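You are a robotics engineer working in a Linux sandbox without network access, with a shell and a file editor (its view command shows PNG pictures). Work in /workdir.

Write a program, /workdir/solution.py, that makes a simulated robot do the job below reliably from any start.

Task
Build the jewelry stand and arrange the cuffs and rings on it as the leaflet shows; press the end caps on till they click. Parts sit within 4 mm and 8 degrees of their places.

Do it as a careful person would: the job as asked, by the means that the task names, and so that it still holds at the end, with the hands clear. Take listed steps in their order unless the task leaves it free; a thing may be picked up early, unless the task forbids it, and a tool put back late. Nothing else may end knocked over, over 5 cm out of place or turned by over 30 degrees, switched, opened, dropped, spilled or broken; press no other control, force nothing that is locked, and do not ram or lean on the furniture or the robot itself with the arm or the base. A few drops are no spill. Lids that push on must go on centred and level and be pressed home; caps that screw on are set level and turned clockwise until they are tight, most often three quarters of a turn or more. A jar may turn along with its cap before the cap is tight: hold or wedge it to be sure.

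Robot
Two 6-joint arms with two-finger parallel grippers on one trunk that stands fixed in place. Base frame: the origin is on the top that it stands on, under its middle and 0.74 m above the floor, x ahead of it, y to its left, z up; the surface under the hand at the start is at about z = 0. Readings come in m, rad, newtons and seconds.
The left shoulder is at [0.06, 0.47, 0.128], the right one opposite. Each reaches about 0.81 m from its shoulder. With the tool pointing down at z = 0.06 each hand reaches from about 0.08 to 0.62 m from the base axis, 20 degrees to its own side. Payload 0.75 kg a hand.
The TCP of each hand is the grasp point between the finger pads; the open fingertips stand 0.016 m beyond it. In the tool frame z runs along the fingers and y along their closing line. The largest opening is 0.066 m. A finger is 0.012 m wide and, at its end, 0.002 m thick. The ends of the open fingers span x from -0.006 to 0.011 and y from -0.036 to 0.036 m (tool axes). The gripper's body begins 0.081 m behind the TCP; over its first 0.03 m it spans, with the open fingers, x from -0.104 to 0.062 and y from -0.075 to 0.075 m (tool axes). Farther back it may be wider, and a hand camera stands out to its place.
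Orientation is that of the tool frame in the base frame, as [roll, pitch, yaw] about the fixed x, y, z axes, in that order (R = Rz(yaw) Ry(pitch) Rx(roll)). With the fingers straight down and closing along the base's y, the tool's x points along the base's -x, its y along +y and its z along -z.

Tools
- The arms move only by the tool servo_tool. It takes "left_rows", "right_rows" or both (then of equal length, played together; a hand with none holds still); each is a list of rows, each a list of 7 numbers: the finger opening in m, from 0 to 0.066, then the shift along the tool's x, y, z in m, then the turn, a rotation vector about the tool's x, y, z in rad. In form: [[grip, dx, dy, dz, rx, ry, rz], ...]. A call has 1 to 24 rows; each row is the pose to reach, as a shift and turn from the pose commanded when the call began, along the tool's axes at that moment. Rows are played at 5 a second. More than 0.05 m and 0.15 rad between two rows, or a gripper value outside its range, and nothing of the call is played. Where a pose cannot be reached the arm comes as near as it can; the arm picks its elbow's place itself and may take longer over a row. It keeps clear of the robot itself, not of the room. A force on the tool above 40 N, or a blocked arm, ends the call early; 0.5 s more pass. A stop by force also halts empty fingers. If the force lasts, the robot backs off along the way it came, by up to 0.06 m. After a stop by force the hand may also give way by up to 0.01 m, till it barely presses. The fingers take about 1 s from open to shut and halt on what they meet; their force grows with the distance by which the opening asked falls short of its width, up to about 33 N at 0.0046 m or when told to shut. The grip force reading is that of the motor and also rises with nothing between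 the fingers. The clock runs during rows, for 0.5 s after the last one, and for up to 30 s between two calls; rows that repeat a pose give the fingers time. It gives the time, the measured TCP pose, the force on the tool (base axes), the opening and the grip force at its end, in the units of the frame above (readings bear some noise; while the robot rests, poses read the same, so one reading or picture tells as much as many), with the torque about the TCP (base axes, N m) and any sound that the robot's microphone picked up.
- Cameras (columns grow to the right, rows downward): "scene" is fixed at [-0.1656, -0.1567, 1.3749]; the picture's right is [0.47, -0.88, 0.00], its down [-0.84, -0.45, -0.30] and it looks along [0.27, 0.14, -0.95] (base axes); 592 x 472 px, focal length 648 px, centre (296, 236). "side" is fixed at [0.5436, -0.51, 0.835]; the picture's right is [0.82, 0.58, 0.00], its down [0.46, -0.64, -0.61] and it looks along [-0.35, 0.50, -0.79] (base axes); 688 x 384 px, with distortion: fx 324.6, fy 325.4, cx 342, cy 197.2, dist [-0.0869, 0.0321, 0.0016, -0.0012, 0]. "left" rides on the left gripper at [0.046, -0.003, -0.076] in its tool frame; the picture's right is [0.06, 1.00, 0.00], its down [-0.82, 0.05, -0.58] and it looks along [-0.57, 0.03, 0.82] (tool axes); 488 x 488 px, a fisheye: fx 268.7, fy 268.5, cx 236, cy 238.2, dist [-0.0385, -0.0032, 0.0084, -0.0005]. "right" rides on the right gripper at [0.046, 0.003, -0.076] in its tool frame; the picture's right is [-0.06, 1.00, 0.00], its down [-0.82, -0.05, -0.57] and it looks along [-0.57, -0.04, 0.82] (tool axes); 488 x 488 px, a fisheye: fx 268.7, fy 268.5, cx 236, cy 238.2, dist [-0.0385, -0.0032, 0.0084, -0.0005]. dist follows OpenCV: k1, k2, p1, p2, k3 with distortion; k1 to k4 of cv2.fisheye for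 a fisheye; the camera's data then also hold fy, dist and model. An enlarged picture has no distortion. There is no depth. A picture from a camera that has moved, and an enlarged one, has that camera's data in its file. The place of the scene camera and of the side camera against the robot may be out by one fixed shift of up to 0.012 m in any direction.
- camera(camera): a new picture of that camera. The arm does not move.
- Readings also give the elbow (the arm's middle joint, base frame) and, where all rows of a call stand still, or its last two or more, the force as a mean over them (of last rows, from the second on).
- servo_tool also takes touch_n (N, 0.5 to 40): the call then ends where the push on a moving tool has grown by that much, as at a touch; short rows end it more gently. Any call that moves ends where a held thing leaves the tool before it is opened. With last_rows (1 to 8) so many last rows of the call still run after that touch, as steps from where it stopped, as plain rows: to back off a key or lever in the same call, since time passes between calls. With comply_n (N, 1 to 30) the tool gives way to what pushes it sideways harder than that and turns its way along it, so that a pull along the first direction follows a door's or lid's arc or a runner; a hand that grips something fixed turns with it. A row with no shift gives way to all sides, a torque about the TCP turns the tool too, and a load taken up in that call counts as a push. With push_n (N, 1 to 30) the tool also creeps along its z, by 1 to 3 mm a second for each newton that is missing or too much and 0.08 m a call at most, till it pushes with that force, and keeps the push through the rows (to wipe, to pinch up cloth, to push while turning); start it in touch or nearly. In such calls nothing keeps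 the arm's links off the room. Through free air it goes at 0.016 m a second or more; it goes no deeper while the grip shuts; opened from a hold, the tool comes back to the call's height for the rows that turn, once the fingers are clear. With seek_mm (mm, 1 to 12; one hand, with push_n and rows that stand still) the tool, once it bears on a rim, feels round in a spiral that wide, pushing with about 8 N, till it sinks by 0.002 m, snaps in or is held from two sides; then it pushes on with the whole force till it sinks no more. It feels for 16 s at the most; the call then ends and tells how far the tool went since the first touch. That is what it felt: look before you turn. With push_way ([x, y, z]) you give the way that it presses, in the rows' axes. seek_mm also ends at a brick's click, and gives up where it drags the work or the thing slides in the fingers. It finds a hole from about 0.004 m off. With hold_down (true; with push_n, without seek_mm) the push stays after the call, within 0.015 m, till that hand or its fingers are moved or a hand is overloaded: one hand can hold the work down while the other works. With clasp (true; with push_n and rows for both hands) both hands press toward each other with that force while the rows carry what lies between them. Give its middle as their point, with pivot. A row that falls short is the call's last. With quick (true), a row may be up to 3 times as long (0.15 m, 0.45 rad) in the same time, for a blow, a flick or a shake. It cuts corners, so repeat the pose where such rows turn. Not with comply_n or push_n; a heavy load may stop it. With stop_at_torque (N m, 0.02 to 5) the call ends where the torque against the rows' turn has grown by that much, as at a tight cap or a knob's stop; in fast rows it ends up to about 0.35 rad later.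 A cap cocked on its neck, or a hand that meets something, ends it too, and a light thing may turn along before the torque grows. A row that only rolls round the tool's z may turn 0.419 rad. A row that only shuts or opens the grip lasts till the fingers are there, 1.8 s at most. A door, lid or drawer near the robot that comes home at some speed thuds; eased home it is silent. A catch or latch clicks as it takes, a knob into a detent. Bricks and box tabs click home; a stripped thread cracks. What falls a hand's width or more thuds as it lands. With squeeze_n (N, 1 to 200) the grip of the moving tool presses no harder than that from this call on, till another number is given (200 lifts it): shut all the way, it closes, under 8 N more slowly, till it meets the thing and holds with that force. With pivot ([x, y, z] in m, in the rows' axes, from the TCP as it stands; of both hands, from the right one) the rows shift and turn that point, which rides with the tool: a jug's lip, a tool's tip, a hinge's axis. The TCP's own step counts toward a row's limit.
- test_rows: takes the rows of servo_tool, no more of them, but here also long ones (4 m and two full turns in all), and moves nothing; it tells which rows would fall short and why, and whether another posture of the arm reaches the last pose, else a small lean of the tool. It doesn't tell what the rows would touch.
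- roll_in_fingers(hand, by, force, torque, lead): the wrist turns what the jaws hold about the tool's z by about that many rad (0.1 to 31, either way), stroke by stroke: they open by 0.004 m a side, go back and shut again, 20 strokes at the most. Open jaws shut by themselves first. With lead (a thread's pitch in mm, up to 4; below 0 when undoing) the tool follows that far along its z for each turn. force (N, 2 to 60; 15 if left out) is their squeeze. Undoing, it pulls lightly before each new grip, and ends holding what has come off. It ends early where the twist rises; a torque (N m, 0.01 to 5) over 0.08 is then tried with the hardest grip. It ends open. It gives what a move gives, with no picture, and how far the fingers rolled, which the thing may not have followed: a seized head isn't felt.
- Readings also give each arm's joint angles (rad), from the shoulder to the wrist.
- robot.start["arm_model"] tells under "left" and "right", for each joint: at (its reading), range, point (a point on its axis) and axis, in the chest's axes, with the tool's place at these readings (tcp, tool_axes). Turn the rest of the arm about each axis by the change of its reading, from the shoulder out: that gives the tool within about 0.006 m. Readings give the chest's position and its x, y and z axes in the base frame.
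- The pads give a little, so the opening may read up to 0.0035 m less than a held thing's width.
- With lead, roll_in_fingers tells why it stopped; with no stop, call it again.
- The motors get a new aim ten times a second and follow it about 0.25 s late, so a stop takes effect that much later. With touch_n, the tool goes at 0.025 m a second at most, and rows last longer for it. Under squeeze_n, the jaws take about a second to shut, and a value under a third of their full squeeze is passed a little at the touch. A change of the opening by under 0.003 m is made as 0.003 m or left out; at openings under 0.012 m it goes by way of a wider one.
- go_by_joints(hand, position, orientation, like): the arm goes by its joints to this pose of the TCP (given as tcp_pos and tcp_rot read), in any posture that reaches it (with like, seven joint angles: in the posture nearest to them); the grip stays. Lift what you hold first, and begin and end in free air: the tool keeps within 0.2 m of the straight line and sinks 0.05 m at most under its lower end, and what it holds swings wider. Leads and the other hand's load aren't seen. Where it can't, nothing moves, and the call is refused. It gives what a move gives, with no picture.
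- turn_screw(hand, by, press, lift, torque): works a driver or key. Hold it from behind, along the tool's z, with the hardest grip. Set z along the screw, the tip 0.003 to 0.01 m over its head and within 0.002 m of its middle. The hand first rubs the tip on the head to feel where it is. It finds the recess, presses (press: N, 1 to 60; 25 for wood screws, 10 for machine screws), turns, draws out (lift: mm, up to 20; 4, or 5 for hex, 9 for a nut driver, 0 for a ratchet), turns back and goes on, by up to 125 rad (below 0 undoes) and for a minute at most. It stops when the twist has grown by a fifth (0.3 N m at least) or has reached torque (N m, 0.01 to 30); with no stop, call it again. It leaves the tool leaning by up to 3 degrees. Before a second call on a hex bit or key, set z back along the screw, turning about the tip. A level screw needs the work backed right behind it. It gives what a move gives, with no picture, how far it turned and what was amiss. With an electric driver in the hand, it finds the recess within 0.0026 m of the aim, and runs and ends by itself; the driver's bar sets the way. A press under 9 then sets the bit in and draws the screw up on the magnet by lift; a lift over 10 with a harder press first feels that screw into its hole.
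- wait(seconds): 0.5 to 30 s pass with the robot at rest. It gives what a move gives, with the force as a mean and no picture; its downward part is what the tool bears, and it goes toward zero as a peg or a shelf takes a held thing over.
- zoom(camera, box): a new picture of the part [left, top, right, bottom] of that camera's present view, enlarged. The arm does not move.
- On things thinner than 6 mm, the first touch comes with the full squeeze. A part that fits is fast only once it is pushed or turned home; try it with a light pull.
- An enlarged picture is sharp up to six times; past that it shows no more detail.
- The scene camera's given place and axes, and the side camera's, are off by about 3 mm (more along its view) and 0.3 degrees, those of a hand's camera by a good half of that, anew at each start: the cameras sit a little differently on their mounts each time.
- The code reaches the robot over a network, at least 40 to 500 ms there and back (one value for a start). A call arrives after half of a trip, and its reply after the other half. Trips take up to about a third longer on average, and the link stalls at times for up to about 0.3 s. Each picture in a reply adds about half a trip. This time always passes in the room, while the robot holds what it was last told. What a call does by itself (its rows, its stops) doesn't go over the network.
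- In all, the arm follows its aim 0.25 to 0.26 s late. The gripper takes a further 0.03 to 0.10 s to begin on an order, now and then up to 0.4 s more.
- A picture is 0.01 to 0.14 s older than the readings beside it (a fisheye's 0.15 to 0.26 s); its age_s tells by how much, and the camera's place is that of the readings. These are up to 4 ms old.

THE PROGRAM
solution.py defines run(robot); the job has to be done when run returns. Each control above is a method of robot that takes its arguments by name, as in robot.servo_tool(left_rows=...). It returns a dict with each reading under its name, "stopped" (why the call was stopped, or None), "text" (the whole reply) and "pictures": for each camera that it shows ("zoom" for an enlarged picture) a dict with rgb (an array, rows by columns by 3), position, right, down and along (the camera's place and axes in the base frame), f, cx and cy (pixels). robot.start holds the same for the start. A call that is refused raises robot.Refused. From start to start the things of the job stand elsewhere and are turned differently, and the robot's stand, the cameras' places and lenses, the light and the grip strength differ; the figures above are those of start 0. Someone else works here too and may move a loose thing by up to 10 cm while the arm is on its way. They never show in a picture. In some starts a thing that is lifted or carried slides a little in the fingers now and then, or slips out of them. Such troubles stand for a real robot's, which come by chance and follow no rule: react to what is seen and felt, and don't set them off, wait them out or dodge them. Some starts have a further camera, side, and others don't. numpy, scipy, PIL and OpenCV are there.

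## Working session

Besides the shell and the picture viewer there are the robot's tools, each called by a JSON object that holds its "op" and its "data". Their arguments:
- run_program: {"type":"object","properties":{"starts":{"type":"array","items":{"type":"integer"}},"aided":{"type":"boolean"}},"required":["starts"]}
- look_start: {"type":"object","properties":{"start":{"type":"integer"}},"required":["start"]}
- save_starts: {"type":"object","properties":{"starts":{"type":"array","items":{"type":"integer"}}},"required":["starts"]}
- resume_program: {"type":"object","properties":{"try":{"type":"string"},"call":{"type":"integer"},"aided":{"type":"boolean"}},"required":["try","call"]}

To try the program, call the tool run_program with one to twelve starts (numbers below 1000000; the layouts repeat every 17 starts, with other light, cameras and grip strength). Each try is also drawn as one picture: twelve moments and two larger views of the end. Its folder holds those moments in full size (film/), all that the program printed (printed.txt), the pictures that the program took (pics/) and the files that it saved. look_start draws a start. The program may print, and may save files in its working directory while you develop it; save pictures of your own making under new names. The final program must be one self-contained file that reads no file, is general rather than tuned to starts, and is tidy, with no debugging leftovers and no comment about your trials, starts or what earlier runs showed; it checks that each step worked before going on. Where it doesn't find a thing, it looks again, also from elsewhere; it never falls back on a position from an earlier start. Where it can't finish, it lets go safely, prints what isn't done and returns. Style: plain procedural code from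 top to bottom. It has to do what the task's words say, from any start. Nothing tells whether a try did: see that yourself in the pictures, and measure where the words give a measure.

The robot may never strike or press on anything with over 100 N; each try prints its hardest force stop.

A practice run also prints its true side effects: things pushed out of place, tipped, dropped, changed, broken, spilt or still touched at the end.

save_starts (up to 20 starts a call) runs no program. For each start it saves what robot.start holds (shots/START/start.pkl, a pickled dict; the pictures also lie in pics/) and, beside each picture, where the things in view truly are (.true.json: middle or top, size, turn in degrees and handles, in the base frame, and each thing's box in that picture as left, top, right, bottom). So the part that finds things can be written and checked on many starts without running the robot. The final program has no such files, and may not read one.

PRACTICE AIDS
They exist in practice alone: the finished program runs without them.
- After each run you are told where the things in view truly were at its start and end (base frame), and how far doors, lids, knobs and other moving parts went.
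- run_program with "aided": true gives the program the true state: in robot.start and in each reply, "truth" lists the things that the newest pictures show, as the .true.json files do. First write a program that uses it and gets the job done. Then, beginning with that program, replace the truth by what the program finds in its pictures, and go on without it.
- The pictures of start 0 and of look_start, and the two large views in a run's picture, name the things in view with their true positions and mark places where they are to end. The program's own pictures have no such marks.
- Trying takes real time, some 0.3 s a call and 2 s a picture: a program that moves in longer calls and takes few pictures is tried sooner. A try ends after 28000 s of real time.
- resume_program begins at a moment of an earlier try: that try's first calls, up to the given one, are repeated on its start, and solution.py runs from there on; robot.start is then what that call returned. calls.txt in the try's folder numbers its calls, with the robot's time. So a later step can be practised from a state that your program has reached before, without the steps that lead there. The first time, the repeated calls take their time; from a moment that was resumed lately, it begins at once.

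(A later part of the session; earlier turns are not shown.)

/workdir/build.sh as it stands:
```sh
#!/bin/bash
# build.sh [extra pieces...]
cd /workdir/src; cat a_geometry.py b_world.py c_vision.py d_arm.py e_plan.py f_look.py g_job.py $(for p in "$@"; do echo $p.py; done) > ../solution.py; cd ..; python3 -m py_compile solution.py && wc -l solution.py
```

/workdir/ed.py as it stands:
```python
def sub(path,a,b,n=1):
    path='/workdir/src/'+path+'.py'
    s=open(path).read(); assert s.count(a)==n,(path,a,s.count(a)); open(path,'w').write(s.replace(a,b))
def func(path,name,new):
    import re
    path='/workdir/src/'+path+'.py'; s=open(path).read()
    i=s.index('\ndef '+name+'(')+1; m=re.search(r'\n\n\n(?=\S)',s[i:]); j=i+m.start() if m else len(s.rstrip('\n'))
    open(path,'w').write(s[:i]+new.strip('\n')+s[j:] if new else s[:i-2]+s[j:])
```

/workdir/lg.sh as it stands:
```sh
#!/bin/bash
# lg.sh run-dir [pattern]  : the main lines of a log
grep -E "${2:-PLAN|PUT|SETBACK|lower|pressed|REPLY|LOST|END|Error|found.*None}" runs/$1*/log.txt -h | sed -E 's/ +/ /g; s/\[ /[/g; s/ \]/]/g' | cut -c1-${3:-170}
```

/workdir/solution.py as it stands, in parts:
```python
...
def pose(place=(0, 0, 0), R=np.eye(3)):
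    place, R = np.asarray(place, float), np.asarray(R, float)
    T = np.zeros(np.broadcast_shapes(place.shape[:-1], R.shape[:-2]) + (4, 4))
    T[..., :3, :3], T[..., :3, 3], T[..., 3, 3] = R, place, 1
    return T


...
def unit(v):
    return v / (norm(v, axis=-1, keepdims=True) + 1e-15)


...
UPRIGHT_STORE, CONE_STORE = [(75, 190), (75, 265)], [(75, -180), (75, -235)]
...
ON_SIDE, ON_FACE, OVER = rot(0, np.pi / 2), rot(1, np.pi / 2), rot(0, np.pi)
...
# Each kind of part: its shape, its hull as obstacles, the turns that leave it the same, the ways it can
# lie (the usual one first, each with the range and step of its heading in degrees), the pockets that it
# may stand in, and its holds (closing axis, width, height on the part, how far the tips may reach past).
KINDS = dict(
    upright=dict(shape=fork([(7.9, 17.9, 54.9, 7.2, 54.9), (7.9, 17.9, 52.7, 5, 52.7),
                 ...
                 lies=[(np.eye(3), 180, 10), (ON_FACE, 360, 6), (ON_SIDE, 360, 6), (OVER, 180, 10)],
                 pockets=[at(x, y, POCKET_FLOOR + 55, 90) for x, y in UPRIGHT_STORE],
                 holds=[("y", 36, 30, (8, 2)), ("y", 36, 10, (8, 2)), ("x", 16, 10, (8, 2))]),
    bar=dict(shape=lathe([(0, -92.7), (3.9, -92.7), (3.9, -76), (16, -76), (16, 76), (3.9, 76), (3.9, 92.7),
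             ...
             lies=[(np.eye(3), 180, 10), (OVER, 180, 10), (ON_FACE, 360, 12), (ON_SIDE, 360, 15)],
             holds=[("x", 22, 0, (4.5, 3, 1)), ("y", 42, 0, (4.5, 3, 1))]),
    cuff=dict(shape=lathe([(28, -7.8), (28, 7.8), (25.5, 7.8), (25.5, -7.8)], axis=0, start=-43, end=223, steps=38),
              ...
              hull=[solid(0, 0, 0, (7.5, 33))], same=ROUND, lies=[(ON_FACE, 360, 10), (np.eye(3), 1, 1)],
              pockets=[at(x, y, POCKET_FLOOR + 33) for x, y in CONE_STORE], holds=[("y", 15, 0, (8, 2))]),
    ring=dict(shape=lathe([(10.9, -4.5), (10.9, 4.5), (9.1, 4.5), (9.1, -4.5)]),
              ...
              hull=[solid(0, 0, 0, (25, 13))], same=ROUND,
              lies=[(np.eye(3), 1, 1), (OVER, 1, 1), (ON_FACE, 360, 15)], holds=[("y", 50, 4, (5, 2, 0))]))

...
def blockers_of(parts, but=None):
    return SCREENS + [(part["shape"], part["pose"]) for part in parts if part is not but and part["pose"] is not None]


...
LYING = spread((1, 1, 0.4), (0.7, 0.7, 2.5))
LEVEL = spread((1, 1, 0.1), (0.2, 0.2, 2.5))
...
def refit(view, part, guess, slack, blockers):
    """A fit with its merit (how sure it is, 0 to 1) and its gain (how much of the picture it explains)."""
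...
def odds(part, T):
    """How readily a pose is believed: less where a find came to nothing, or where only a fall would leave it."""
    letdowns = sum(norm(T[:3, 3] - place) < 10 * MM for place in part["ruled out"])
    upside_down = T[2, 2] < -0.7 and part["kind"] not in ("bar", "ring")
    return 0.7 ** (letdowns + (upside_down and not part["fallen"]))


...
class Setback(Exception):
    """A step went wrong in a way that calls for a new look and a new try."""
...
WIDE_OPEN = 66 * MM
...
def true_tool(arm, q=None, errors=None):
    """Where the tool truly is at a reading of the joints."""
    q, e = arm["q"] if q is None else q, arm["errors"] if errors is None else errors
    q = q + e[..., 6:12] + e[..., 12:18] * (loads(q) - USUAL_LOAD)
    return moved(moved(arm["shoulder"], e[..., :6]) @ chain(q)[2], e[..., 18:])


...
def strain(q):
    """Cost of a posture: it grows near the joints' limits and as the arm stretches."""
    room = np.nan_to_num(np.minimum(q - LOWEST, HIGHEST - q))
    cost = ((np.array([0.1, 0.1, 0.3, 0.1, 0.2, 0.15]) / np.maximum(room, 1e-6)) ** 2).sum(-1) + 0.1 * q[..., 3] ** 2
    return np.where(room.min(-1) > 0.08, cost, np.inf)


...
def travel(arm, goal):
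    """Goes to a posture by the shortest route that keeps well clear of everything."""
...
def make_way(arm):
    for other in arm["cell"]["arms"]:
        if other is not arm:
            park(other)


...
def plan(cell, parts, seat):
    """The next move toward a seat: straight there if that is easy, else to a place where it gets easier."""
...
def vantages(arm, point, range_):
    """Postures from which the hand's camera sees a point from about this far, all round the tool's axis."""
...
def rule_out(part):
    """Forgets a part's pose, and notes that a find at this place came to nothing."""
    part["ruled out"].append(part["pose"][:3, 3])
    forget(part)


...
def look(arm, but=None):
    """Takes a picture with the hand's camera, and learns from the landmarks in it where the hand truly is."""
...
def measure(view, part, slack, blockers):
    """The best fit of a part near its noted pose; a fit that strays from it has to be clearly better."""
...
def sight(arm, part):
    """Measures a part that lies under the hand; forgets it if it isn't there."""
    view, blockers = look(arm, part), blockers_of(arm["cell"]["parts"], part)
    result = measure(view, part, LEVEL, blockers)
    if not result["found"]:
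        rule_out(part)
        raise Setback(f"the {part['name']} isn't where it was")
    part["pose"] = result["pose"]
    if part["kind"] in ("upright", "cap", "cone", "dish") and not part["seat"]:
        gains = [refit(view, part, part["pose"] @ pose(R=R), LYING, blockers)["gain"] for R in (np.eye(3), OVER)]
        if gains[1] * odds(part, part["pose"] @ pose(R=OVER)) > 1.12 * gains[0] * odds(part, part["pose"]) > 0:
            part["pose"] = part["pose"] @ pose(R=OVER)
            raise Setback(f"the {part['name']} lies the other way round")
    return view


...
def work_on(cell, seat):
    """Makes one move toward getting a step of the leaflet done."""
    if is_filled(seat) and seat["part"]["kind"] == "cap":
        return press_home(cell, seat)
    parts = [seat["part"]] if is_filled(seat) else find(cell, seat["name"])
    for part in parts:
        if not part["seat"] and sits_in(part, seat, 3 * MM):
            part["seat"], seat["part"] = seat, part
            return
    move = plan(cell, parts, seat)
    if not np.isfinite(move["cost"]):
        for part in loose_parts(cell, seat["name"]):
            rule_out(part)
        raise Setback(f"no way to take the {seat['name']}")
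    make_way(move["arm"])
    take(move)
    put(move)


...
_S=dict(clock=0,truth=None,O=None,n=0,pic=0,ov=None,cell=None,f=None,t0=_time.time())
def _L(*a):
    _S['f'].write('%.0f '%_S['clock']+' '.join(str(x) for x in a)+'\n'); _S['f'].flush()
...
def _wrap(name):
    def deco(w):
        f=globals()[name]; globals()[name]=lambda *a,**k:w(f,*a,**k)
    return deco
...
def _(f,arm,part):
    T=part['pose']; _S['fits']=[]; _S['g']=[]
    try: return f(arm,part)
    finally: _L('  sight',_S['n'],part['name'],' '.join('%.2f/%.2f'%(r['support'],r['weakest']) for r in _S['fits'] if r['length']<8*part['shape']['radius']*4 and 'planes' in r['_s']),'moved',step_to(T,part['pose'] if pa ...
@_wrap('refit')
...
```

```bash
cd /workdir && python3 st.py 021 && ./lg.sh 021_start1022 "PLAN|PUT|SETBACK|sight|found.*upright" 220 && ./lg.sh 021_start1032 "PLAN|PUT|SETBACK|sight|found.*upright" 220
```

```text
021_start1020 uprL@64:-0 uprL@105:-0 barL@143:-1 capL@181:-0 press@215:1,PT17 capL@249:0 press@287:0,PT14 cufR*@311:1 cufL@345:2 cufL@395:0 cufR@432:1 cufR@485:2 conR@529:0 conR@565:-1 rinR@601:1 rinR@648:1 rinR@694:0 LOST@698 LOST@703 rinR@738:-0 disL@783:0 1518 END calls 833 cpu 114 real 1481
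021_start1022 uprR@64:11,11,11,-1 uprL*@143:-0 LOST@148 LOST@151 uprL@175: 
   SETBACK 178 the walnut upright lies the other way round
   s195 uprL@195: 
   SETBACK 199 the walnut upright lies the other way round
   s216 uprL@216: 
   SETBACK 226 the walnut upright lies the other way round
   s243 uprL@243: 
   SETBACK 247 the walnut upright lies the other way round
   s264 uprL@264: 
   SETBACK 268 the walnut upright lies the other way round
   s285 uprL@285: 
   SETBACK 289 the walnut upright lies the other way round
   s306 uprL@306: 
   SETBACK 315 the walnut upright lies the other way round
   609 END calls 322 cpu 55 real 529
021_start1029 uprL@64:1 uprL@98: 
   REPLY 115 stopped in row 9 (left hand): the held thing left the tool; the commanded pose is now the measured one ['stopped in row 9 (left hand): the h
   
   SETBACK 115 the left arm was stopped: stopped in row 9 (left hand): the held thing left the tool; the commanded pose is now the me
   s132 uprL@132:2 barL@169:1 capL@215:-0 press@247:1,PT15 capL@279:9,0 press@319:0,PT17 cufR*@350:2 cufL@382:1 cufL@432:2 cufR@479:2 cufR@519:2 conR@566:12,-0 conR@614:-0 rinL@649:-0 rinR@701:0 LOST@707 LOST@710 rinR@746:0 rinR@796:-1 disL@833:-1 LOST@842 1412 END calls 885 cpu 139 real 1452
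021_start1032 uprL@70: 
   SETBACK 74 the walnut upright lies the other way round
   s97 uprL@97: 
   SETBACK 101 the walnut upright lies the other way round
   s125 uprL@125: 
   SETBACK 132 the walnut upright lies the other way round
   s155 uprL@155: 
   SETBACK 159 the walnut upright lies the other way round
   s183 uprL@183: 
   SETBACK 187 the walnut upright lies the other way round
   s210 uprL@210: 
   SETBACK 214 the walnut upright lies the other way round
   s238 uprL@238: 
   SETBACK 245 the walnut upright lies the other way round
   s268 uprL@268: 
   SETBACK 272 the walnut upright lies the other way round
   379 END calls 279 cpu 69 real 372
4 found walnut upright [-245.3 286.1 17.9][90. 0. -99.] m0.58 err[-0.3 0.1 -0.1] tilt 90/90
4 found walnut upright [-99.7 127.2 63.8][0. 0. 5.] m0.56 err[0.3 0.2 -0.2] tilt 0/0
149 PLAN 64 walnut upright right cost 2.5 direct w16 tilts 30 30 0.5s
160 sight 68 walnut upright 0.59/0.58 0.71/0.70 0.65/0.64 0.48/0.47 moved [0.2 0.1 -0.8 0.2 -0. 0.6] [-99.5 127.3 62.9][0. 0. 5.] err[0.5 0.3 -1.1] tilt 0/0 flip 0.38
165 sight 72 walnut upright 0.59/0.58 0.72/0.71 0.68/0.67 0.48/0.47 moved [-0. -0.1 -0.9 0.2 -0.1 0.] [-99.5 127.2 62.][1. -0. 5.] err[0.5 0.2 -2.] tilt 1/0 flip 0.38
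280 sight 143 walnut upright 0.78/0.73 0.80/0.77 moved [0.2 0.2 -0.1 0. 0.3 -0.3] [34.5 -86. 70.9][0. 0. -90.] err[-0.5 -0. -0.1] tilt 0/0 
280 PUT walnut upright seated [34.5 -86. 70.9][0. 0. -90.]
280 PLAN 143 walnut upright left cost 7.5 VIA [-134.1 -12.7 26.9][90. 0. 90.] w16 tilts 10 10 0.5s
297 sight 148 walnut upright 0.84/0.83 0.84/0.83 0.84/0.83 0.46/0.25 0.46/0.24 0.84/0.83 0.84/0.83 0.81/0.67 moved [0.4 -0.2 0.6 -0. 0.1 0.] [-244.9 285.9 18.6][90. 0. -99.] err[0.1 -0.1 0.6] tilt 90/90 flip 0.90
301 sight 151 walnut upright 0.80/0.78 0.80/0.78 0.78/0.76 0.33/0.22 0.46/0.36 0.43/0.16 0.41/0.35 0.80/0.78 0.80/0.78 0.76/0.60 moved [0.2 0.1 -0. 0.1 0.2 0.] [-244.7 286. 18.5][90. 0. -99.] err[0.3 0. 0.5] tilt 90/90 f
343 sight 175 walnut upright 0.82/0.80 0.60/0.55 0.84/0.82 0.36/0.07 0.60/0.52 0.83/0.82 0.85/0.83 0.84/0.82 0.81/0.74 moved [0.6 -0.6 0.2 0.1 0.5 -0.2] [-133.1 -13.9 27.1][90. 0. 90.] err[0.9 -0.9 0.1] tilt 90/90 flip 1
343 PUT walnut upright aside [-133.1 -13.9 27.1][90. 0. 90.]
343 PLAN 175 walnut upright left cost 4.3 direct w16 tilts 30 60 0.2s
350 SETBACK 178 the walnut upright lies the other way round
350 sight 178 walnut upright 0.66/0.39 0.45/0.42 0.66/0.39 0.46/0.37 0.49/0.37 0.49/0.37 0.68/0.62 0.67/0.41 0.70/0.44 moved [-0.3 0.3 -0. 1.1 179.7 -1.4] [-133.4 -13.6 27.1][-90. 0. 90.] err[0.6 -0.6 0.1] tilt 90/90 fli
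371 PLAN 195 walnut upright left cost 3.4 direct w16 tilts 40 50 0.2s
388 SETBACK 199 the walnut upright lies the other way round
388 sight 199 walnut upright 0.66/0.37 0.37/0.30 0.66/0.38 0.38/0.18 0.67/0.37 0.66/0.38 0.75/0.51 moved [0.9 -0.2 -0.1 -1.2 -179.9 1.3] [-132.5 -13.8 27.][90. 0. 90.] err[1.5 -0.8 0.] tilt 90/90 flip 1.42
407 PLAN 216 walnut upright left cost 4.3 direct w16 tilts 30 60 0.2s
424 sight 220 walnut upright 0.69/0.41 0.46/0.43 0.69/0.43 0.40/0.13 0.49/0.37 0.49/0.37 0.67/0.57 0.69/0.43 0.71/0.40 moved [-1. -0. -0. -0. -0.3 0.1] [-133.5 -13.8 27.][90. 0. 90.] err[0.5 -0.8 0.] tilt 90/90 flip 0.98
433 SETBACK 226 the walnut upright lies the other way round
433 sight 226 walnut upright 0.66/0.44 0.41/0.32 0.66/0.44 0.41/0.22 0.40/0.27 0.40/0.27 0.66/0.45 0.66/0.45 0.71/0.53 moved [0.3 0.1 -0. 1. 179.9 -1.4] [-133.2 -13.7 27.][-90. 0. 90.] err[0.8 -0.7 0.] tilt 90/90 flip 1.
454 PLAN 243 walnut upright left cost 3.5 direct w16 tilts 40 50 0.2s
471 SETBACK 247 the walnut upright lies the other way round
471 sight 247 walnut upright 0.66/0.35 0.32/0.22 0.66/0.37 0.37/0.19 0.67/0.37 0.66/0.37 0.75/0.52 moved [0.9 0. -0.1 -1.2 -179.7 1.3] [-132.3 -13.7 27.][90. 0. 90.] err[1.7 -0.7 -0.] tilt 90/90 flip 1.56
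490 PLAN 264 walnut upright left cost 4.3 direct w16 tilts 30 60 0.2s
507 SETBACK 268 the walnut upright lies the other way round
507 sight 268 walnut upright 0.67/0.38 0.46/0.43 0.68/0.40 0.46/0.37 0.49/0.36 0.49/0.36 0.68/0.60 0.67/0.39 0.72/0.45 moved [-1.1 -0.1 0.1 1.3 179.8 -1.3] [-133.4 -13.8 27.][-90. 0. 90.] err[0.6 -0.8 0.] tilt 90/90 flip
528 PLAN 285 walnut upright left cost 3.5 direct w16 tilts 40 50 0.2s
545 SETBACK 289 the walnut upright lies the other way round
545 sight 289 walnut upright 0.66/0.37 0.39/0.29 0.66/0.38 0.38/0.20 0.67/0.37 0.66/0.38 0.75/0.51 moved [0.9 0. -0. -1.3 -179.8 1.2] [-132.5 -13.7 27.][90. 0. 90.] err[1.5 -0.7 0.] tilt 90/90 flip 1.43
564 PLAN 306 walnut upright left cost 4.3 direct w16 tilts 30 60 0.2s
581 sight 310 walnut upright 0.67/0.41 0.45/0.37 0.67/0.42 0.38/0.10 0.48/0.38 0.49/0.38 0.65/0.57 0.67/0.42 0.70/0.38 moved [-1.1 0. 0.1 -0.1 -0.3 0.2] [-133.5 -13.7 27.1][90. 0. 90.] err[0.5 -0.7 0.1] tilt 90/90 flip 0
588 SETBACK 315 the walnut upright lies the other way round
588 sight 315 walnut upright 0.67/0.46 0.42/0.32 0.67/0.46 0.45/0.29 0.41/0.27 0.40/0.27 0.67/0.47 0.67/0.47 0.70/0.54 moved [0.3 0.1 0.1 0.9 179.9 -1.3] [-133.2 -13.6 27.1][-90. 0. 90.] err[0.8 -0.6 0.1] tilt 90/90 flip
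4 found walnut upright [-113.6 320.7 16.7][-69. 89. 109.] m0.63 err[0.4 0.7 -0.3] tilt 90/90
4 found walnut upright [0. 226.7 26.8][89. 0. -1.] m0.49 err[1. 1.7 -3.2] tilt 89/87
140 PLAN 70 walnut upright left cost 4.8 direct w16 tilts 29 60 0.3s
148 SETBACK 74 the walnut upright lies the other way round
148 sight 74 walnut upright 0.66/0.36 0.77/0.66 0.74/0.63 0.74/0.62 moved [-1.2 -1. 0.4 -180. 2.5 0.6] [-1.2 225.7 27.2][-91. 0. -1.] err[-0.2 0.7 -2.8] tilt 91/87 flip 1.15
163 PLAN 97 walnut upright left cost 4.9 direct w16 tilts 31 60 0.3s
178 SETBACK 101 the walnut upright lies the other way round
178 sight 101 walnut upright 0.57/0.34 0.63/0.38 0.58/0.34 0.73/0.58 moved [-0.2 -1.8 -0.2 179.8 -3.5 -0.4] [-1.4 223.9 27.][89. 0. -1.] err[-0.4 -1.1 -3.] tilt 89/87 flip 1.99
194 PLAN 125 walnut upright left cost 4.8 direct w16 tilts 29 60 0.3s
208 sight 129 walnut upright 0.67/0.39 0.73/0.58 0.71/0.54 0.71/0.53 moved [0.2 1.3 0.2 0. -0. 0.] [-1.3 225.3 27.2][89. 0. -1.] err[-0.3 0.3 -2.8] tilt 89/87 flip 1.11
211 SETBACK 132 the walnut upright lies the other way round
211 sight 132 walnut upright 0.65/0.37 0.79/0.72 0.77/0.71 0.76/0.64 moved [-0. -0.2 0.5 180. -3.5 -0.3] [-1.3 225.1 27.7][-91. 0. -1.] err[-0.3 0.1 -2.3] tilt 91/87 flip 1.30
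226 PLAN 155 walnut upright left cost 4.9 direct w16 tilts 31 60 0.3s
241 SETBACK 159 the walnut upright lies the other way round
241 sight 159 walnut upright 0.57/0.33 0.64/0.38 0.58/0.33 0.73/0.57 moved [-0.2 -1.1 -0.2 179.8 -3.6 -0.3] [-1.4 224. 27.5][89. 0. -1.] err[-0.4 -1. -2.5] tilt 89/87 flip 2.09
257 PLAN 183 walnut upright left cost 4.8 direct w16 tilts 29 60 0.3s
271 SETBACK 187 the walnut upright lies the other way round
271 sight 187 walnut upright 0.70/0.46 0.75/0.62 0.73/0.59 0.73/0.57 moved [0.1 1.5 0.2 -179.9 3.6 0.2] [-1.3 225.6 27.7][-91. 0. -1.] err[-0.3 0.6 -2.3] tilt 91/87 flip 1.13
286 PLAN 210 walnut upright left cost 4.9 direct w16 tilts 31 60 0.3s
301 SETBACK 214 the walnut upright lies the other way round
301 sight 214 walnut upright 0.57/0.35 0.59/0.34 0.58/0.35 0.72/0.58 moved [-0.1 -1.6 -0.2 179.8 -3.6 -0.1] [-1.4 224. 27.5][88. 0. -1.] err[-0.4 -1. -2.5] tilt 88/87 flip 1.94
317 PLAN 238 walnut upright left cost 4.8 direct w16 tilts 28 60 0.3s
331 sight 242 walnut upright 0.72/0.57 0.77/0.72 0.76/0.71 0.74/0.64 moved [0.2 1.6 0.3 0.1 -0. 0.1] [-1.2 225.5 27.8][89. 0. -1.] err[-0.2 0.5 -2.2] tilt 89/87 flip 1.04
334 SETBACK 245 the walnut upright lies the other way round
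334 sight 245 walnut upright 0.72/0.66 0.78/0.76 0.77/0.76 0.75/0.67 moved [0. 0.3 0.4 -180. 3.5 0.] [-1.2 225.8 28.2][-91. 0. -1.] err[-0.2 0.8 -1.8] tilt 91/87 flip 1.18
349 PLAN 268 walnut upright left cost 5.0 direct w16 tilts 31 60 0.3s
363 SETBACK 272 the walnut upright lies the other way round
363 sight 272 walnut upright 0.57/0.33 0.64/0.39 0.58/0.33 0.72/0.59 moved [-0.3 -1.8 -0.2 179.8 -3.7 -0.] [-1.4 224. 28.][88. -0. -1.] err[-0.4 -1. -2.] tilt 88/87 flip 2.08
```

```bash
cd /workdir && cat mont.py; ls runs/021_start1022/ov | sed -n 1,200p | tr '\n' ' '
```

```text
import sys
from PIL import Image
def mont(files, out, cols=3, scale=1.0):
    ims=[Image.open(f).convert('RGB') if isinstance(f,str) else Image.fromarray(f) for f in files]
    ims=[im.resize((int(im.width*scale),int(im.height*scale)),Image.LANCZOS) for im in ims]
    w=max(i.width for i in ims);h=max(i.height for i in ims)
    rows=(len(ims)+cols-1)//cols
    W=Image.new('RGB',(w*min(cols,len(ims)),h*rows))
    for i,im in enumerate(ims): W.paste(im,((i%cols)*w,(i//cols)*h))
    W.save(out)
if __name__=='__main__':
    mont(sys.argv[4:],sys.argv[1],int(sys.argv[2]),float(sys.argv[3]))
013.jpg 016.jpg 019.jpg 022.jpg 026.jpg 026.pkl 030.jpg 030.pkl 034.jpg 034.pkl 037.jpg 037.pkl 042.jpg 045.jpg 048.jpg 051.jpg 051.pkl 055.jpg 055.pkl 059.jpg 059.pkl 063.jpg 063.pkl 068.jpg 068.pkl 072.jpg 072.pkl 087.jpg 087.pkl 091.jpg 091.pkl 122.jpg 122.pkl 126.jpg 126.pkl 143.jpg 143.pkl 148.jpg 148.pkl 151.jpg 151.pkl 159.jpg 159.pkl 166.jpg 166.pkl 175.jpg 175.pkl 178.jpg 178.pkl 195.jpg 199.jpg 199.pkl 216.jpg 220.jpg 220.pkl 226.jpg 226.pkl 243.jpg 247.jpg 247.pkl 264.jpg 268.jpg 268.pkl 285.jpg 289.jpg 289.pkl 306.jpg 310.jpg 310.pkl 315.jpg 315.pkl state0064.pkl state0143.pkl state0175.pkl state0183.pkl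 state0204.pkl state0231.pkl state0252.pkl state0273.pkl state0294.pkl 
```

```bash
cd /workdir && mkdir -p v && python3 mont.py v/m1.png 2 0.8 runs/021_start1022/ov/178.jpg runs/021_start1022/ov/199.jpg runs/021_start1032/ov/074.jpg runs/021_start1032/ov/101.jpg
```

```text
(no output)
```

View /workdir/v/m1.png

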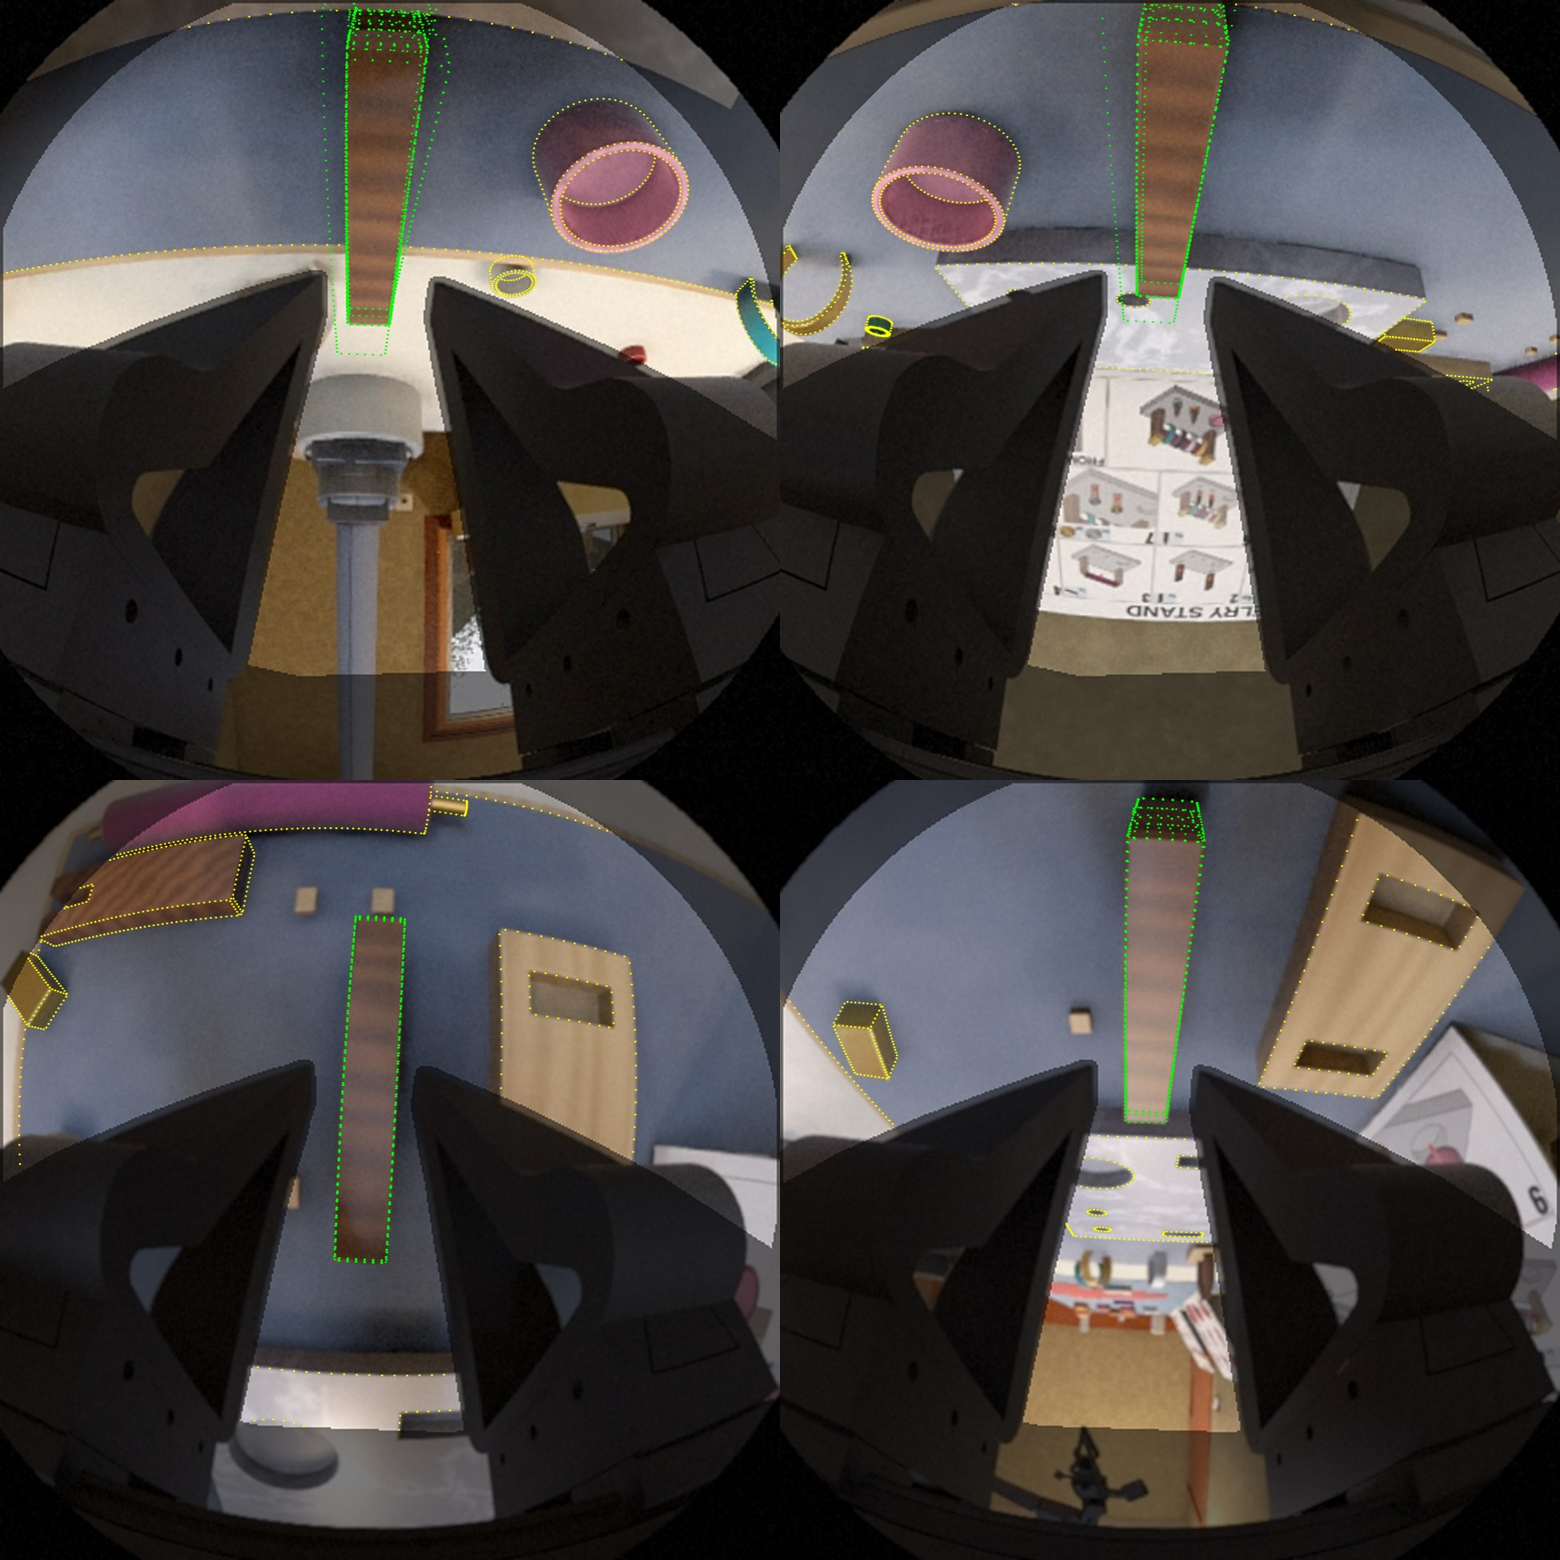

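```bash
cd /workdir && cat > e3.py <<'EOF'
from ed import *
sub('b_world','''# lie (the usual one first, each with the range and step of its heading in degrees), the pockets that it
# may stand in, and its holds (closing axis, width, height on the part, how far the tips may reach past).''',
'''# lie (the usual one first, each with the range and step of its heading in degrees), the pockets that it
# may stand in, the axes along which a view tells its ends apart, and its holds (closing axis, width,
# height on the part, how far the tips may reach past).''')
sub('b_world','''for x, y in UPRIGHT_STORE],
                 holds''','''for x, y in UPRIGHT_STORE], telling=[0, 2],
                 holds''')
sub('b_world','''holds=[("x", 22, 0, (4.5, 3, 1))''','''telling=[2], holds=[("x", 22, 0, (4.5, 3, 1))''')
sub('b_world','''for x, y in CONE_STORE], holds=[("y", 15, 0, (8, 2))]),''','''for x, y in CONE_STORE], telling=[0, 1, 2],
              holds=[("y", 15, 0, (8, 2))]),''')
sub('b_world','''(ON_FACE, 360, 15)], holds=[("y", 50, 4, (5, 2, 0))]))''','''(ON_FACE, 360, 15)], telling=[2],
              holds=[("y", 50, 4, (5, 2, 0))]))''')
func('g_job','sight','''
def is_reversed(view, part, margin):
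    """Whether a view shows the part with its ends the other way round."""
    gains = [refit(view, part, T, LYING, blockers_of(part["cell"]["parts"], part))["gain"] * odds(part, T)
             for T in (part["pose"], part["pose"] @ pose(R=OVER))]
    return gains[1] > margin * gains[0] > 0


def shows_ends(part):
    """Whether a view from above tells the part's one end from the other."""
    return "telling" in part and norm(part["pose"][2, part["telling"]]) > 0.7


def sight(arm, part):
    """Measures a part that lies under the hand; forgets it if it isn't there."""
    view = look(arm, part)
    result = measure(view, part, LEVEL, blockers_of(arm["cell"]["parts"], part))
    if not result["found"]:
        rule_out(part)
        raise Setback(f"the {part['name']} isn't where it was")
    part["pose"] = result["pose"]
    if shows_ends(part) and is_reversed(view, part, 1.12):
        part.update(pose=part["pose"] @ pose(R=OVER), seat=None)
        raise Setback(f"the {part['name']} lies the other way round")
    return view


def tell_ends(cell, part):
    """Looks from the side at a part whose ends look the same from above."""
    centre, axis = part["pose"][:3, 3], part["pose"][:3, part["telling"][0]]
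    options = [(abs(unit((true_tool(arm, q) @ arm["mount"])[:3, 3] - centre) @ axis) - 0.1 * strain(q), arm, q)
               for arm in cell["arms"] for q in vantages(arm, centre, 0.13)]
    if options:
        _, arm, q = max(options, key=lambda option: option[0])
        make_way(arm)
        arm["grip"] = WIDE_OPEN
        travel(arm, q)
        if is_reversed(sight(arm, part), part, 1):
            part["pose"] = part["pose"] @ pose(R=OVER)
''')
sub('g_job','''            return
    move = plan(cell, parts, seat)''','''            return
        if "telling" in part and not shows_ends(part):
            tell_ends(cell, part)
    move = plan(cell, parts, seat)''')
sub('g_job','''def is_reversed(view, part, margin):''','''def is_reversed(view, part, blockers, margin):''')
sub('g_job','''LYING, blockers_of(part["cell"]["parts"], part))["gain"] * odds(part, T)
             for T in''','''LYING, blockers)["gain"] * odds(part, T)
             for T in''')
sub('g_job','''    view = look(arm, part)
    result = measure(view, part, LEVEL, blockers_of(arm["cell"]["parts"], part))''','''    view, blockers = look(arm, part), blockers_of(arm["cell"]["parts"], part)
    result = measure(view, part, LEVEL, blockers)''')
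sub('g_job','is_reversed(view, part, 1.12)','is_reversed(view, part, blockers, 1.12)')
sub('g_job','is_reversed(sight(arm, part), part, 1)','is_reversed(sight(arm, part), part, blockers_of(cell["parts"], part), 1)')
sub('z_debug',''','flip %.2f'%(_S['g'][-1]/_S['g'][-2]) if len(_S['g'])>3 and part['kind'] in('upright','cap','cone','dish') and not part['seat'] else '')''',''')
@_wrap('is_reversed')
def _(f,view,part,blockers,margin):
    r=f(view,part,blockers,margin); _L('  flip',_S['n'],part['name'],'seated' if part['seat'] else 'side' if margin==1 else 'top','%.2f'%(_S['g'][-1]/_S['g'][-2]),r); return r''')
EOF
python3 e3.py && ./build.sh z_debug && echo "_STOP=3" >> solution.py
```

```text
1890 solution.py
```

{"op": "run_program", "data": {"starts": [1022,1032,1025,1028], "aided": true}}

```text
start 1022: the program ran to its end; ended at 504 s after 251 calls; force stops 0; side effects: none; picture: runs/022_start1022/film.png
truly, at the start (base frame, m): walnut upright middle [0.275, 0.137, 0.064], turned -175.0 degrees; walnut upright middle [0.13, 0.296, 0.018], turned 81.0 degrees; velvet bar middle [0.385, 0.366, 0.025], turned 155.0 degrees; gold cuff middle [0.309, -0.203, 0.033], turned -24.0 degrees; silver cuff middle [0.156, 0.04, 0.024], turned -154.0 degrees; black cuff middle [0.461, -0.285, 0.033], turned -171.0 degrees; teal cuff middle [0.204, -0.237, 0.033], turned -178.0 degrees; ring cone middle [0.45, -0.17, 0.047], turned -90.0 degrees; ring cone middle [0.45, -0.225, 0.047], turned -90.0 degrees; gold ring middle [0.175, -0.395, 0.005], turned 69.0 degrees; red ring middle [0.099, -0.194, 0.005], turned -3.0 degrees; silver ring middle [0.172, -0.072, 0.005], turned 14.0 degrees; green ring middle [0.417, -0.222, 0.014], turned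 -85.0 degrees; pink earring dish middle [0.254, -0.081, 0.022], turned 86.0 degrees; brass end cap middle [0.375, 0.16, 0.016], turned 3.0 degrees; brass end cap middle [0.254, 0.335, 0.016], turned -17.0 degrees
truly, at the end (base frame, m): walnut upright middle [0.411, -0.076, 0.071], turned 90.0 degrees; walnut upright middle [0.41, 0.096, 0.071], turned -90.0 degrees; velvet bar middle [0.411, 0.01, 0.098], turned -90.0 degrees; gold cuff middle [0.309, -0.203, 0.033], turned -24.0 degrees; silver cuff middle [0.156, 0.04, 0.024], turned -154.0 degrees; black cuff middle [0.461, -0.285, 0.033], turned -171.0 degrees; teal cuff middle [0.204, -0.237, 0.033], turned -178.0 degrees; ring cone middle [0.45, -0.17, 0.047], turned -90.0 degrees; ring cone middle [0.45, -0.225, 0.047], turned -90.0 degrees; gold ring middle [0.175, -0.395, 0.005], turned 69.0 degrees; red ring middle [0.099, -0.194, 0.005], turned -3.0 degrees; silver ring middle [0.172, -0.072, 0.005], turned 14.0 degrees; green ring middle [0.417, -0.222, 0.014], turned -85.0 degrees; pink earring dish middle [0.254, -0.081, 0.022], turned 86.0 degrees; brass end cap middle [0.375, 0.16, 0.016], turned 3.0 degrees; brass end cap middle [0.254, 0.335, 0.016], turned -17.0 degrees

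start 1032: the program ran to its end; ended at 1150 s after 503 calls; force stops 0; side effects: none; picture: runs/022_start1032/film.png
truly, at the start (base frame, m): walnut upright middle [0.374, 0.235, 0.03], turned 179.0 degrees; walnut upright middle [0.261, 0.33, 0.017], turned 0.0 degrees; velvet bar middle [0.317, 0.369, 0.025], turned -2.0 degrees; gold cuff middle [0.306, -0.288, 0.033], turned -148.0 degrees; silver cuff middle [0.392, -0.273, 0.033], turned 168.0 degrees; black cuff middle [0.147, -0.208, 0.024], turned 150.0 degrees; teal cuff middle [0.286, -0.379, 0.028], turned 45.0 degrees; ring cone middle [0.45, -0.17, 0.047], turned -90.0 degrees; ring cone middle [0.45, -0.225, 0.047], turned -90.0 degrees; gold ring middle [0.236, -0.245, 0.014], turned 41.0 degrees; red ring middle [0.193, -0.16, 0.014], turned -109.0 degrees; silver ring middle [0.468, -0.342, 0.014], turned -92.0 degrees; green ring middle [0.146, -0.118, 0.005], turned 76.0 degrees; pink earring dish middle [0.241, -0.049, 0.022], turned -26.0 degrees; brass end cap middle [0.235, 0.193, 0.016], turned -15.0 degrees; brass end cap middle [0.201, 0.289, 0.016], turned -131.0 degrees
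truly, at the end (base frame, m): walnut upright middle [0.41, -0.075, 0.071], turned -90.0 degrees; walnut upright middle [0.294, 0.352, 0.017], turned -179.0 degrees; velvet bar middle [0.318, 0.484, 0.016], turned 0.0 degrees; gold cuff middle [0.306, -0.288, 0.033], turned -148.0 degrees; silver cuff middle [0.392, -0.273, 0.033], turned 168.0 degrees; black cuff middle [0.147, -0.208, 0.024], turned 150.0 degrees; teal cuff middle [0.286, -0.379, 0.028], turned 45.0 degrees; ring cone middle [0.45, -0.17, 0.047], turned -90.0 degrees; ring cone middle [0.45, -0.225, 0.047], turned -90.0 degrees; gold ring middle [0.236, -0.245, 0.014], turned 41.0 degrees; red ring middle [0.193, -0.16, 0.014], turned -109.0 degrees; silver ring middle [0.468, -0.342, 0.014], turned -92.0 degrees; green ring middle [0.146, -0.118, 0.005], turned 76.0 degrees; pink earring dish middle [0.241, -0.049, 0.022], turned -26.0 degrees; brass end cap middle [0.235, 0.193, 0.016], turned -15.0 degrees; brass end cap middle [0.201, 0.289, 0.016], turned -131.0 degrees
Setback: no free route
Setback: the left arm was stopped: stopped in row 9 (left hand): the arm was blocked (upper arm on something outside); the commanded pose is now the measured one
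Setback: the left arm was stopped: stopped in row 6 (left hand): the arm was blocked (upper arm on something outside); the commanded pose is now the measured one
Setback: the left arm was stopped: stopped in row 6 (left hand): the arm was blocked (upper arm on something outside); the commanded pose is now the measured one
Setback: no way to take the walnut upright
Setback: no way to take the walnut upright
Setback: no walnut upright is in sight
Setback: no way to take the walnut upright
Setback: no walnut upright is in sight
Setback: no way to take the walnut upright
Setback: no walnut upright is in sight
Not done: walnut upright, velvet bar, gold cap, gold cap, gold cuff, silver cuff, black cuff, teal cuff, walnut cone, walnut cone, gold ring, silver ring, red ring, green ring, pink dish

start 1025: the program ran to its end; ended at 442 s after 238 calls; force stops 0; side effects: none; picture: runs/022_start1025/film.png
truly, at the start (base frame, m): walnut upright middle [0.122, 0.046, 0.008], turned -13.0 degrees; walnut upright middle [0.293, 0.215, 0.064], turned -56.0 degrees; velvet bar middle [0.252, 0.278, 0.025], turned -7.0 degrees; gold cuff middle [0.227, 0.037, 0.033], turned -9.0 degrees; silver cuff middle [0.222, -0.339, 0.028], turned -131.0 degrees; black cuff middle [0.459, -0.228, 0.033], turned 118.0 degrees; teal cuff middle [0.338, -0.309, 0.033], turned -66.0 degrees; ring cone middle [0.45, -0.12, 0.047], turned -90.0 degrees; ring cone middle [0.45, -0.175, 0.047], turned -90.0 degrees; gold ring middle [0.189, -0.259, 0.014], turned 12.0 degrees; red ring middle [0.3, -0.192, 0.014], turned 62.0 degrees; silver ring middle [0.134, 0.005, 0.005], turned -175.0 degrees; green ring middle [0.395, -0.158, 0.014], turned 162.0 degrees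; pink earring dish middle [0.201, -0.182, 0.022], turned 24.0 degrees; brass end cap middle [0.214, -0.041, 0.016], turned -69.0 degrees; brass end cap middle [0.199, 0.367, 0.016], turned 51.0 degrees
truly, at the end (base frame, m): walnut upright middle [0.41, 0.146, 0.071], turned -90.0 degrees; walnut upright middle [0.41, -0.026, 0.071], turned -90.0 degrees; velvet bar middle [0.411, 0.06, 0.098], turned 90.0 degrees; gold cuff middle [0.227, 0.037, 0.033], turned -9.0 degrees; silver cuff middle [0.222, -0.339, 0.028], turned -131.0 degrees; black cuff middle [0.459, -0.228, 0.033], turned 118.0 degrees; teal cuff middle [0.338, -0.309, 0.033], turned -66.0 degrees; ring cone middle [0.45, -0.12, 0.047], turned -90.0 degrees; ring cone middle [0.45, -0.175, 0.047], turned -90.0 degrees; gold ring middle [0.189, -0.259, 0.014], turned 12.0 degrees; red ring middle [0.3, -0.192, 0.014], turned 62.0 degrees; silver ring middle [0.134, 0.005, 0.005], turned -175.0 degrees; green ring middle [0.395, -0.158, 0.014], turned 162.0 degrees; pink earring dish middle [0.201, -0.182, 0.022], turned 24.0 degrees; brass end cap middle [0.214, -0.041, 0.016], turned -69.0 degrees; brass end cap middle [0.199, 0.367, 0.016], turned 51.0 degrees
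solution.py:1749: UserWarning: Gimbal lock detected. Setting third angle to zero since it is not possible to uniquely determine all angles.
  f=globals()[name]; globals()[name]=lambda *a,**k:w(f,*a,**k)

start 1028: the program ran to its end; ended at 316 s after 192 calls; force stops 0; side effects: none; picture: runs/022_start1028/film.png
truly, at the start (base frame, m): walnut upright middle [0.105, 0.146, 0.008], turned 10.0 degrees; walnut upright middle [0.243, 0.083, 0.064], turned 108.0 degrees; velvet bar middle [0.36, 0.205, 0.025], turned -90.0 degrees; gold cuff middle [0.469, -0.393, 0.033], turned -165.0 degrees; silver cuff middle [0.308, -0.357, 0.033], turned 171.0 degrees; black cuff middle [0.288, -0.432, 0.028], turned 64.0 degrees; teal cuff middle [0.223, -0.246, 0.033], turned 144.0 degrees; ring cone middle [0.45, -0.22, 0.047], turned -90.0 degrees; ring cone middle [0.45, -0.275, 0.047], turned -90.0 degrees; gold ring middle [0.288, -0.196, 0.014], turned 69.0 degrees; red ring middle [0.212, -0.359, 0.014], turned 45.0 degrees; silver ring middle [0.232, -0.105, 0.014], turned -31.0 degrees; green ring middle [0.245, -0.179, 0.014], turned -47.0 degrees; pink earring dish middle [0.179, -0.041, 0.021], turned -168.0 degrees; brass end cap middle [0.311, 0.119, 0.016], turned 152.0 degrees; brass end cap middle [0.211, 0.27, 0.016], turned 101.0 degrees
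truly, at the end (base frame, m): walnut upright middle [0.411, 0.046, 0.071], turned 90.0 degrees; walnut upright middle [0.41, -0.127, 0.071], turned 90.0 degrees; velvet bar middle [0.41, -0.043, 0.098], turned -90.0 degrees; gold cuff middle [0.469, -0.393, 0.033], turned -165.0 degrees; silver cuff middle [0.308, -0.357, 0.033], turned 171.0 degrees; black cuff middle [0.288, -0.432, 0.028], turned 64.0 degrees; teal cuff middle [0.223, -0.246, 0.033], turned 144.0 degrees; ring cone middle [0.45, -0.22, 0.047], turned -90.0 degrees; ring cone middle [0.45, -0.275, 0.047], turned -90.0 degrees; gold ring middle [0.288, -0.196, 0.014], turned 69.0 degrees; red ring middle [0.212, -0.359, 0.014], turned 45.0 degrees; silver ring middle [0.232, -0.105, 0.014], turned -31.0 degrees; green ring middle [0.245, -0.179, 0.014], turned -47.0 degrees; pink earring dish middle [0.179, -0.041, 0.021], turned -168.0 degrees; brass end cap middle [0.311, 0.119, 0.016], turned 152.0 degrees; brass end cap middle [0.211, 0.27, 0.016], turned 101.0 degrees
```

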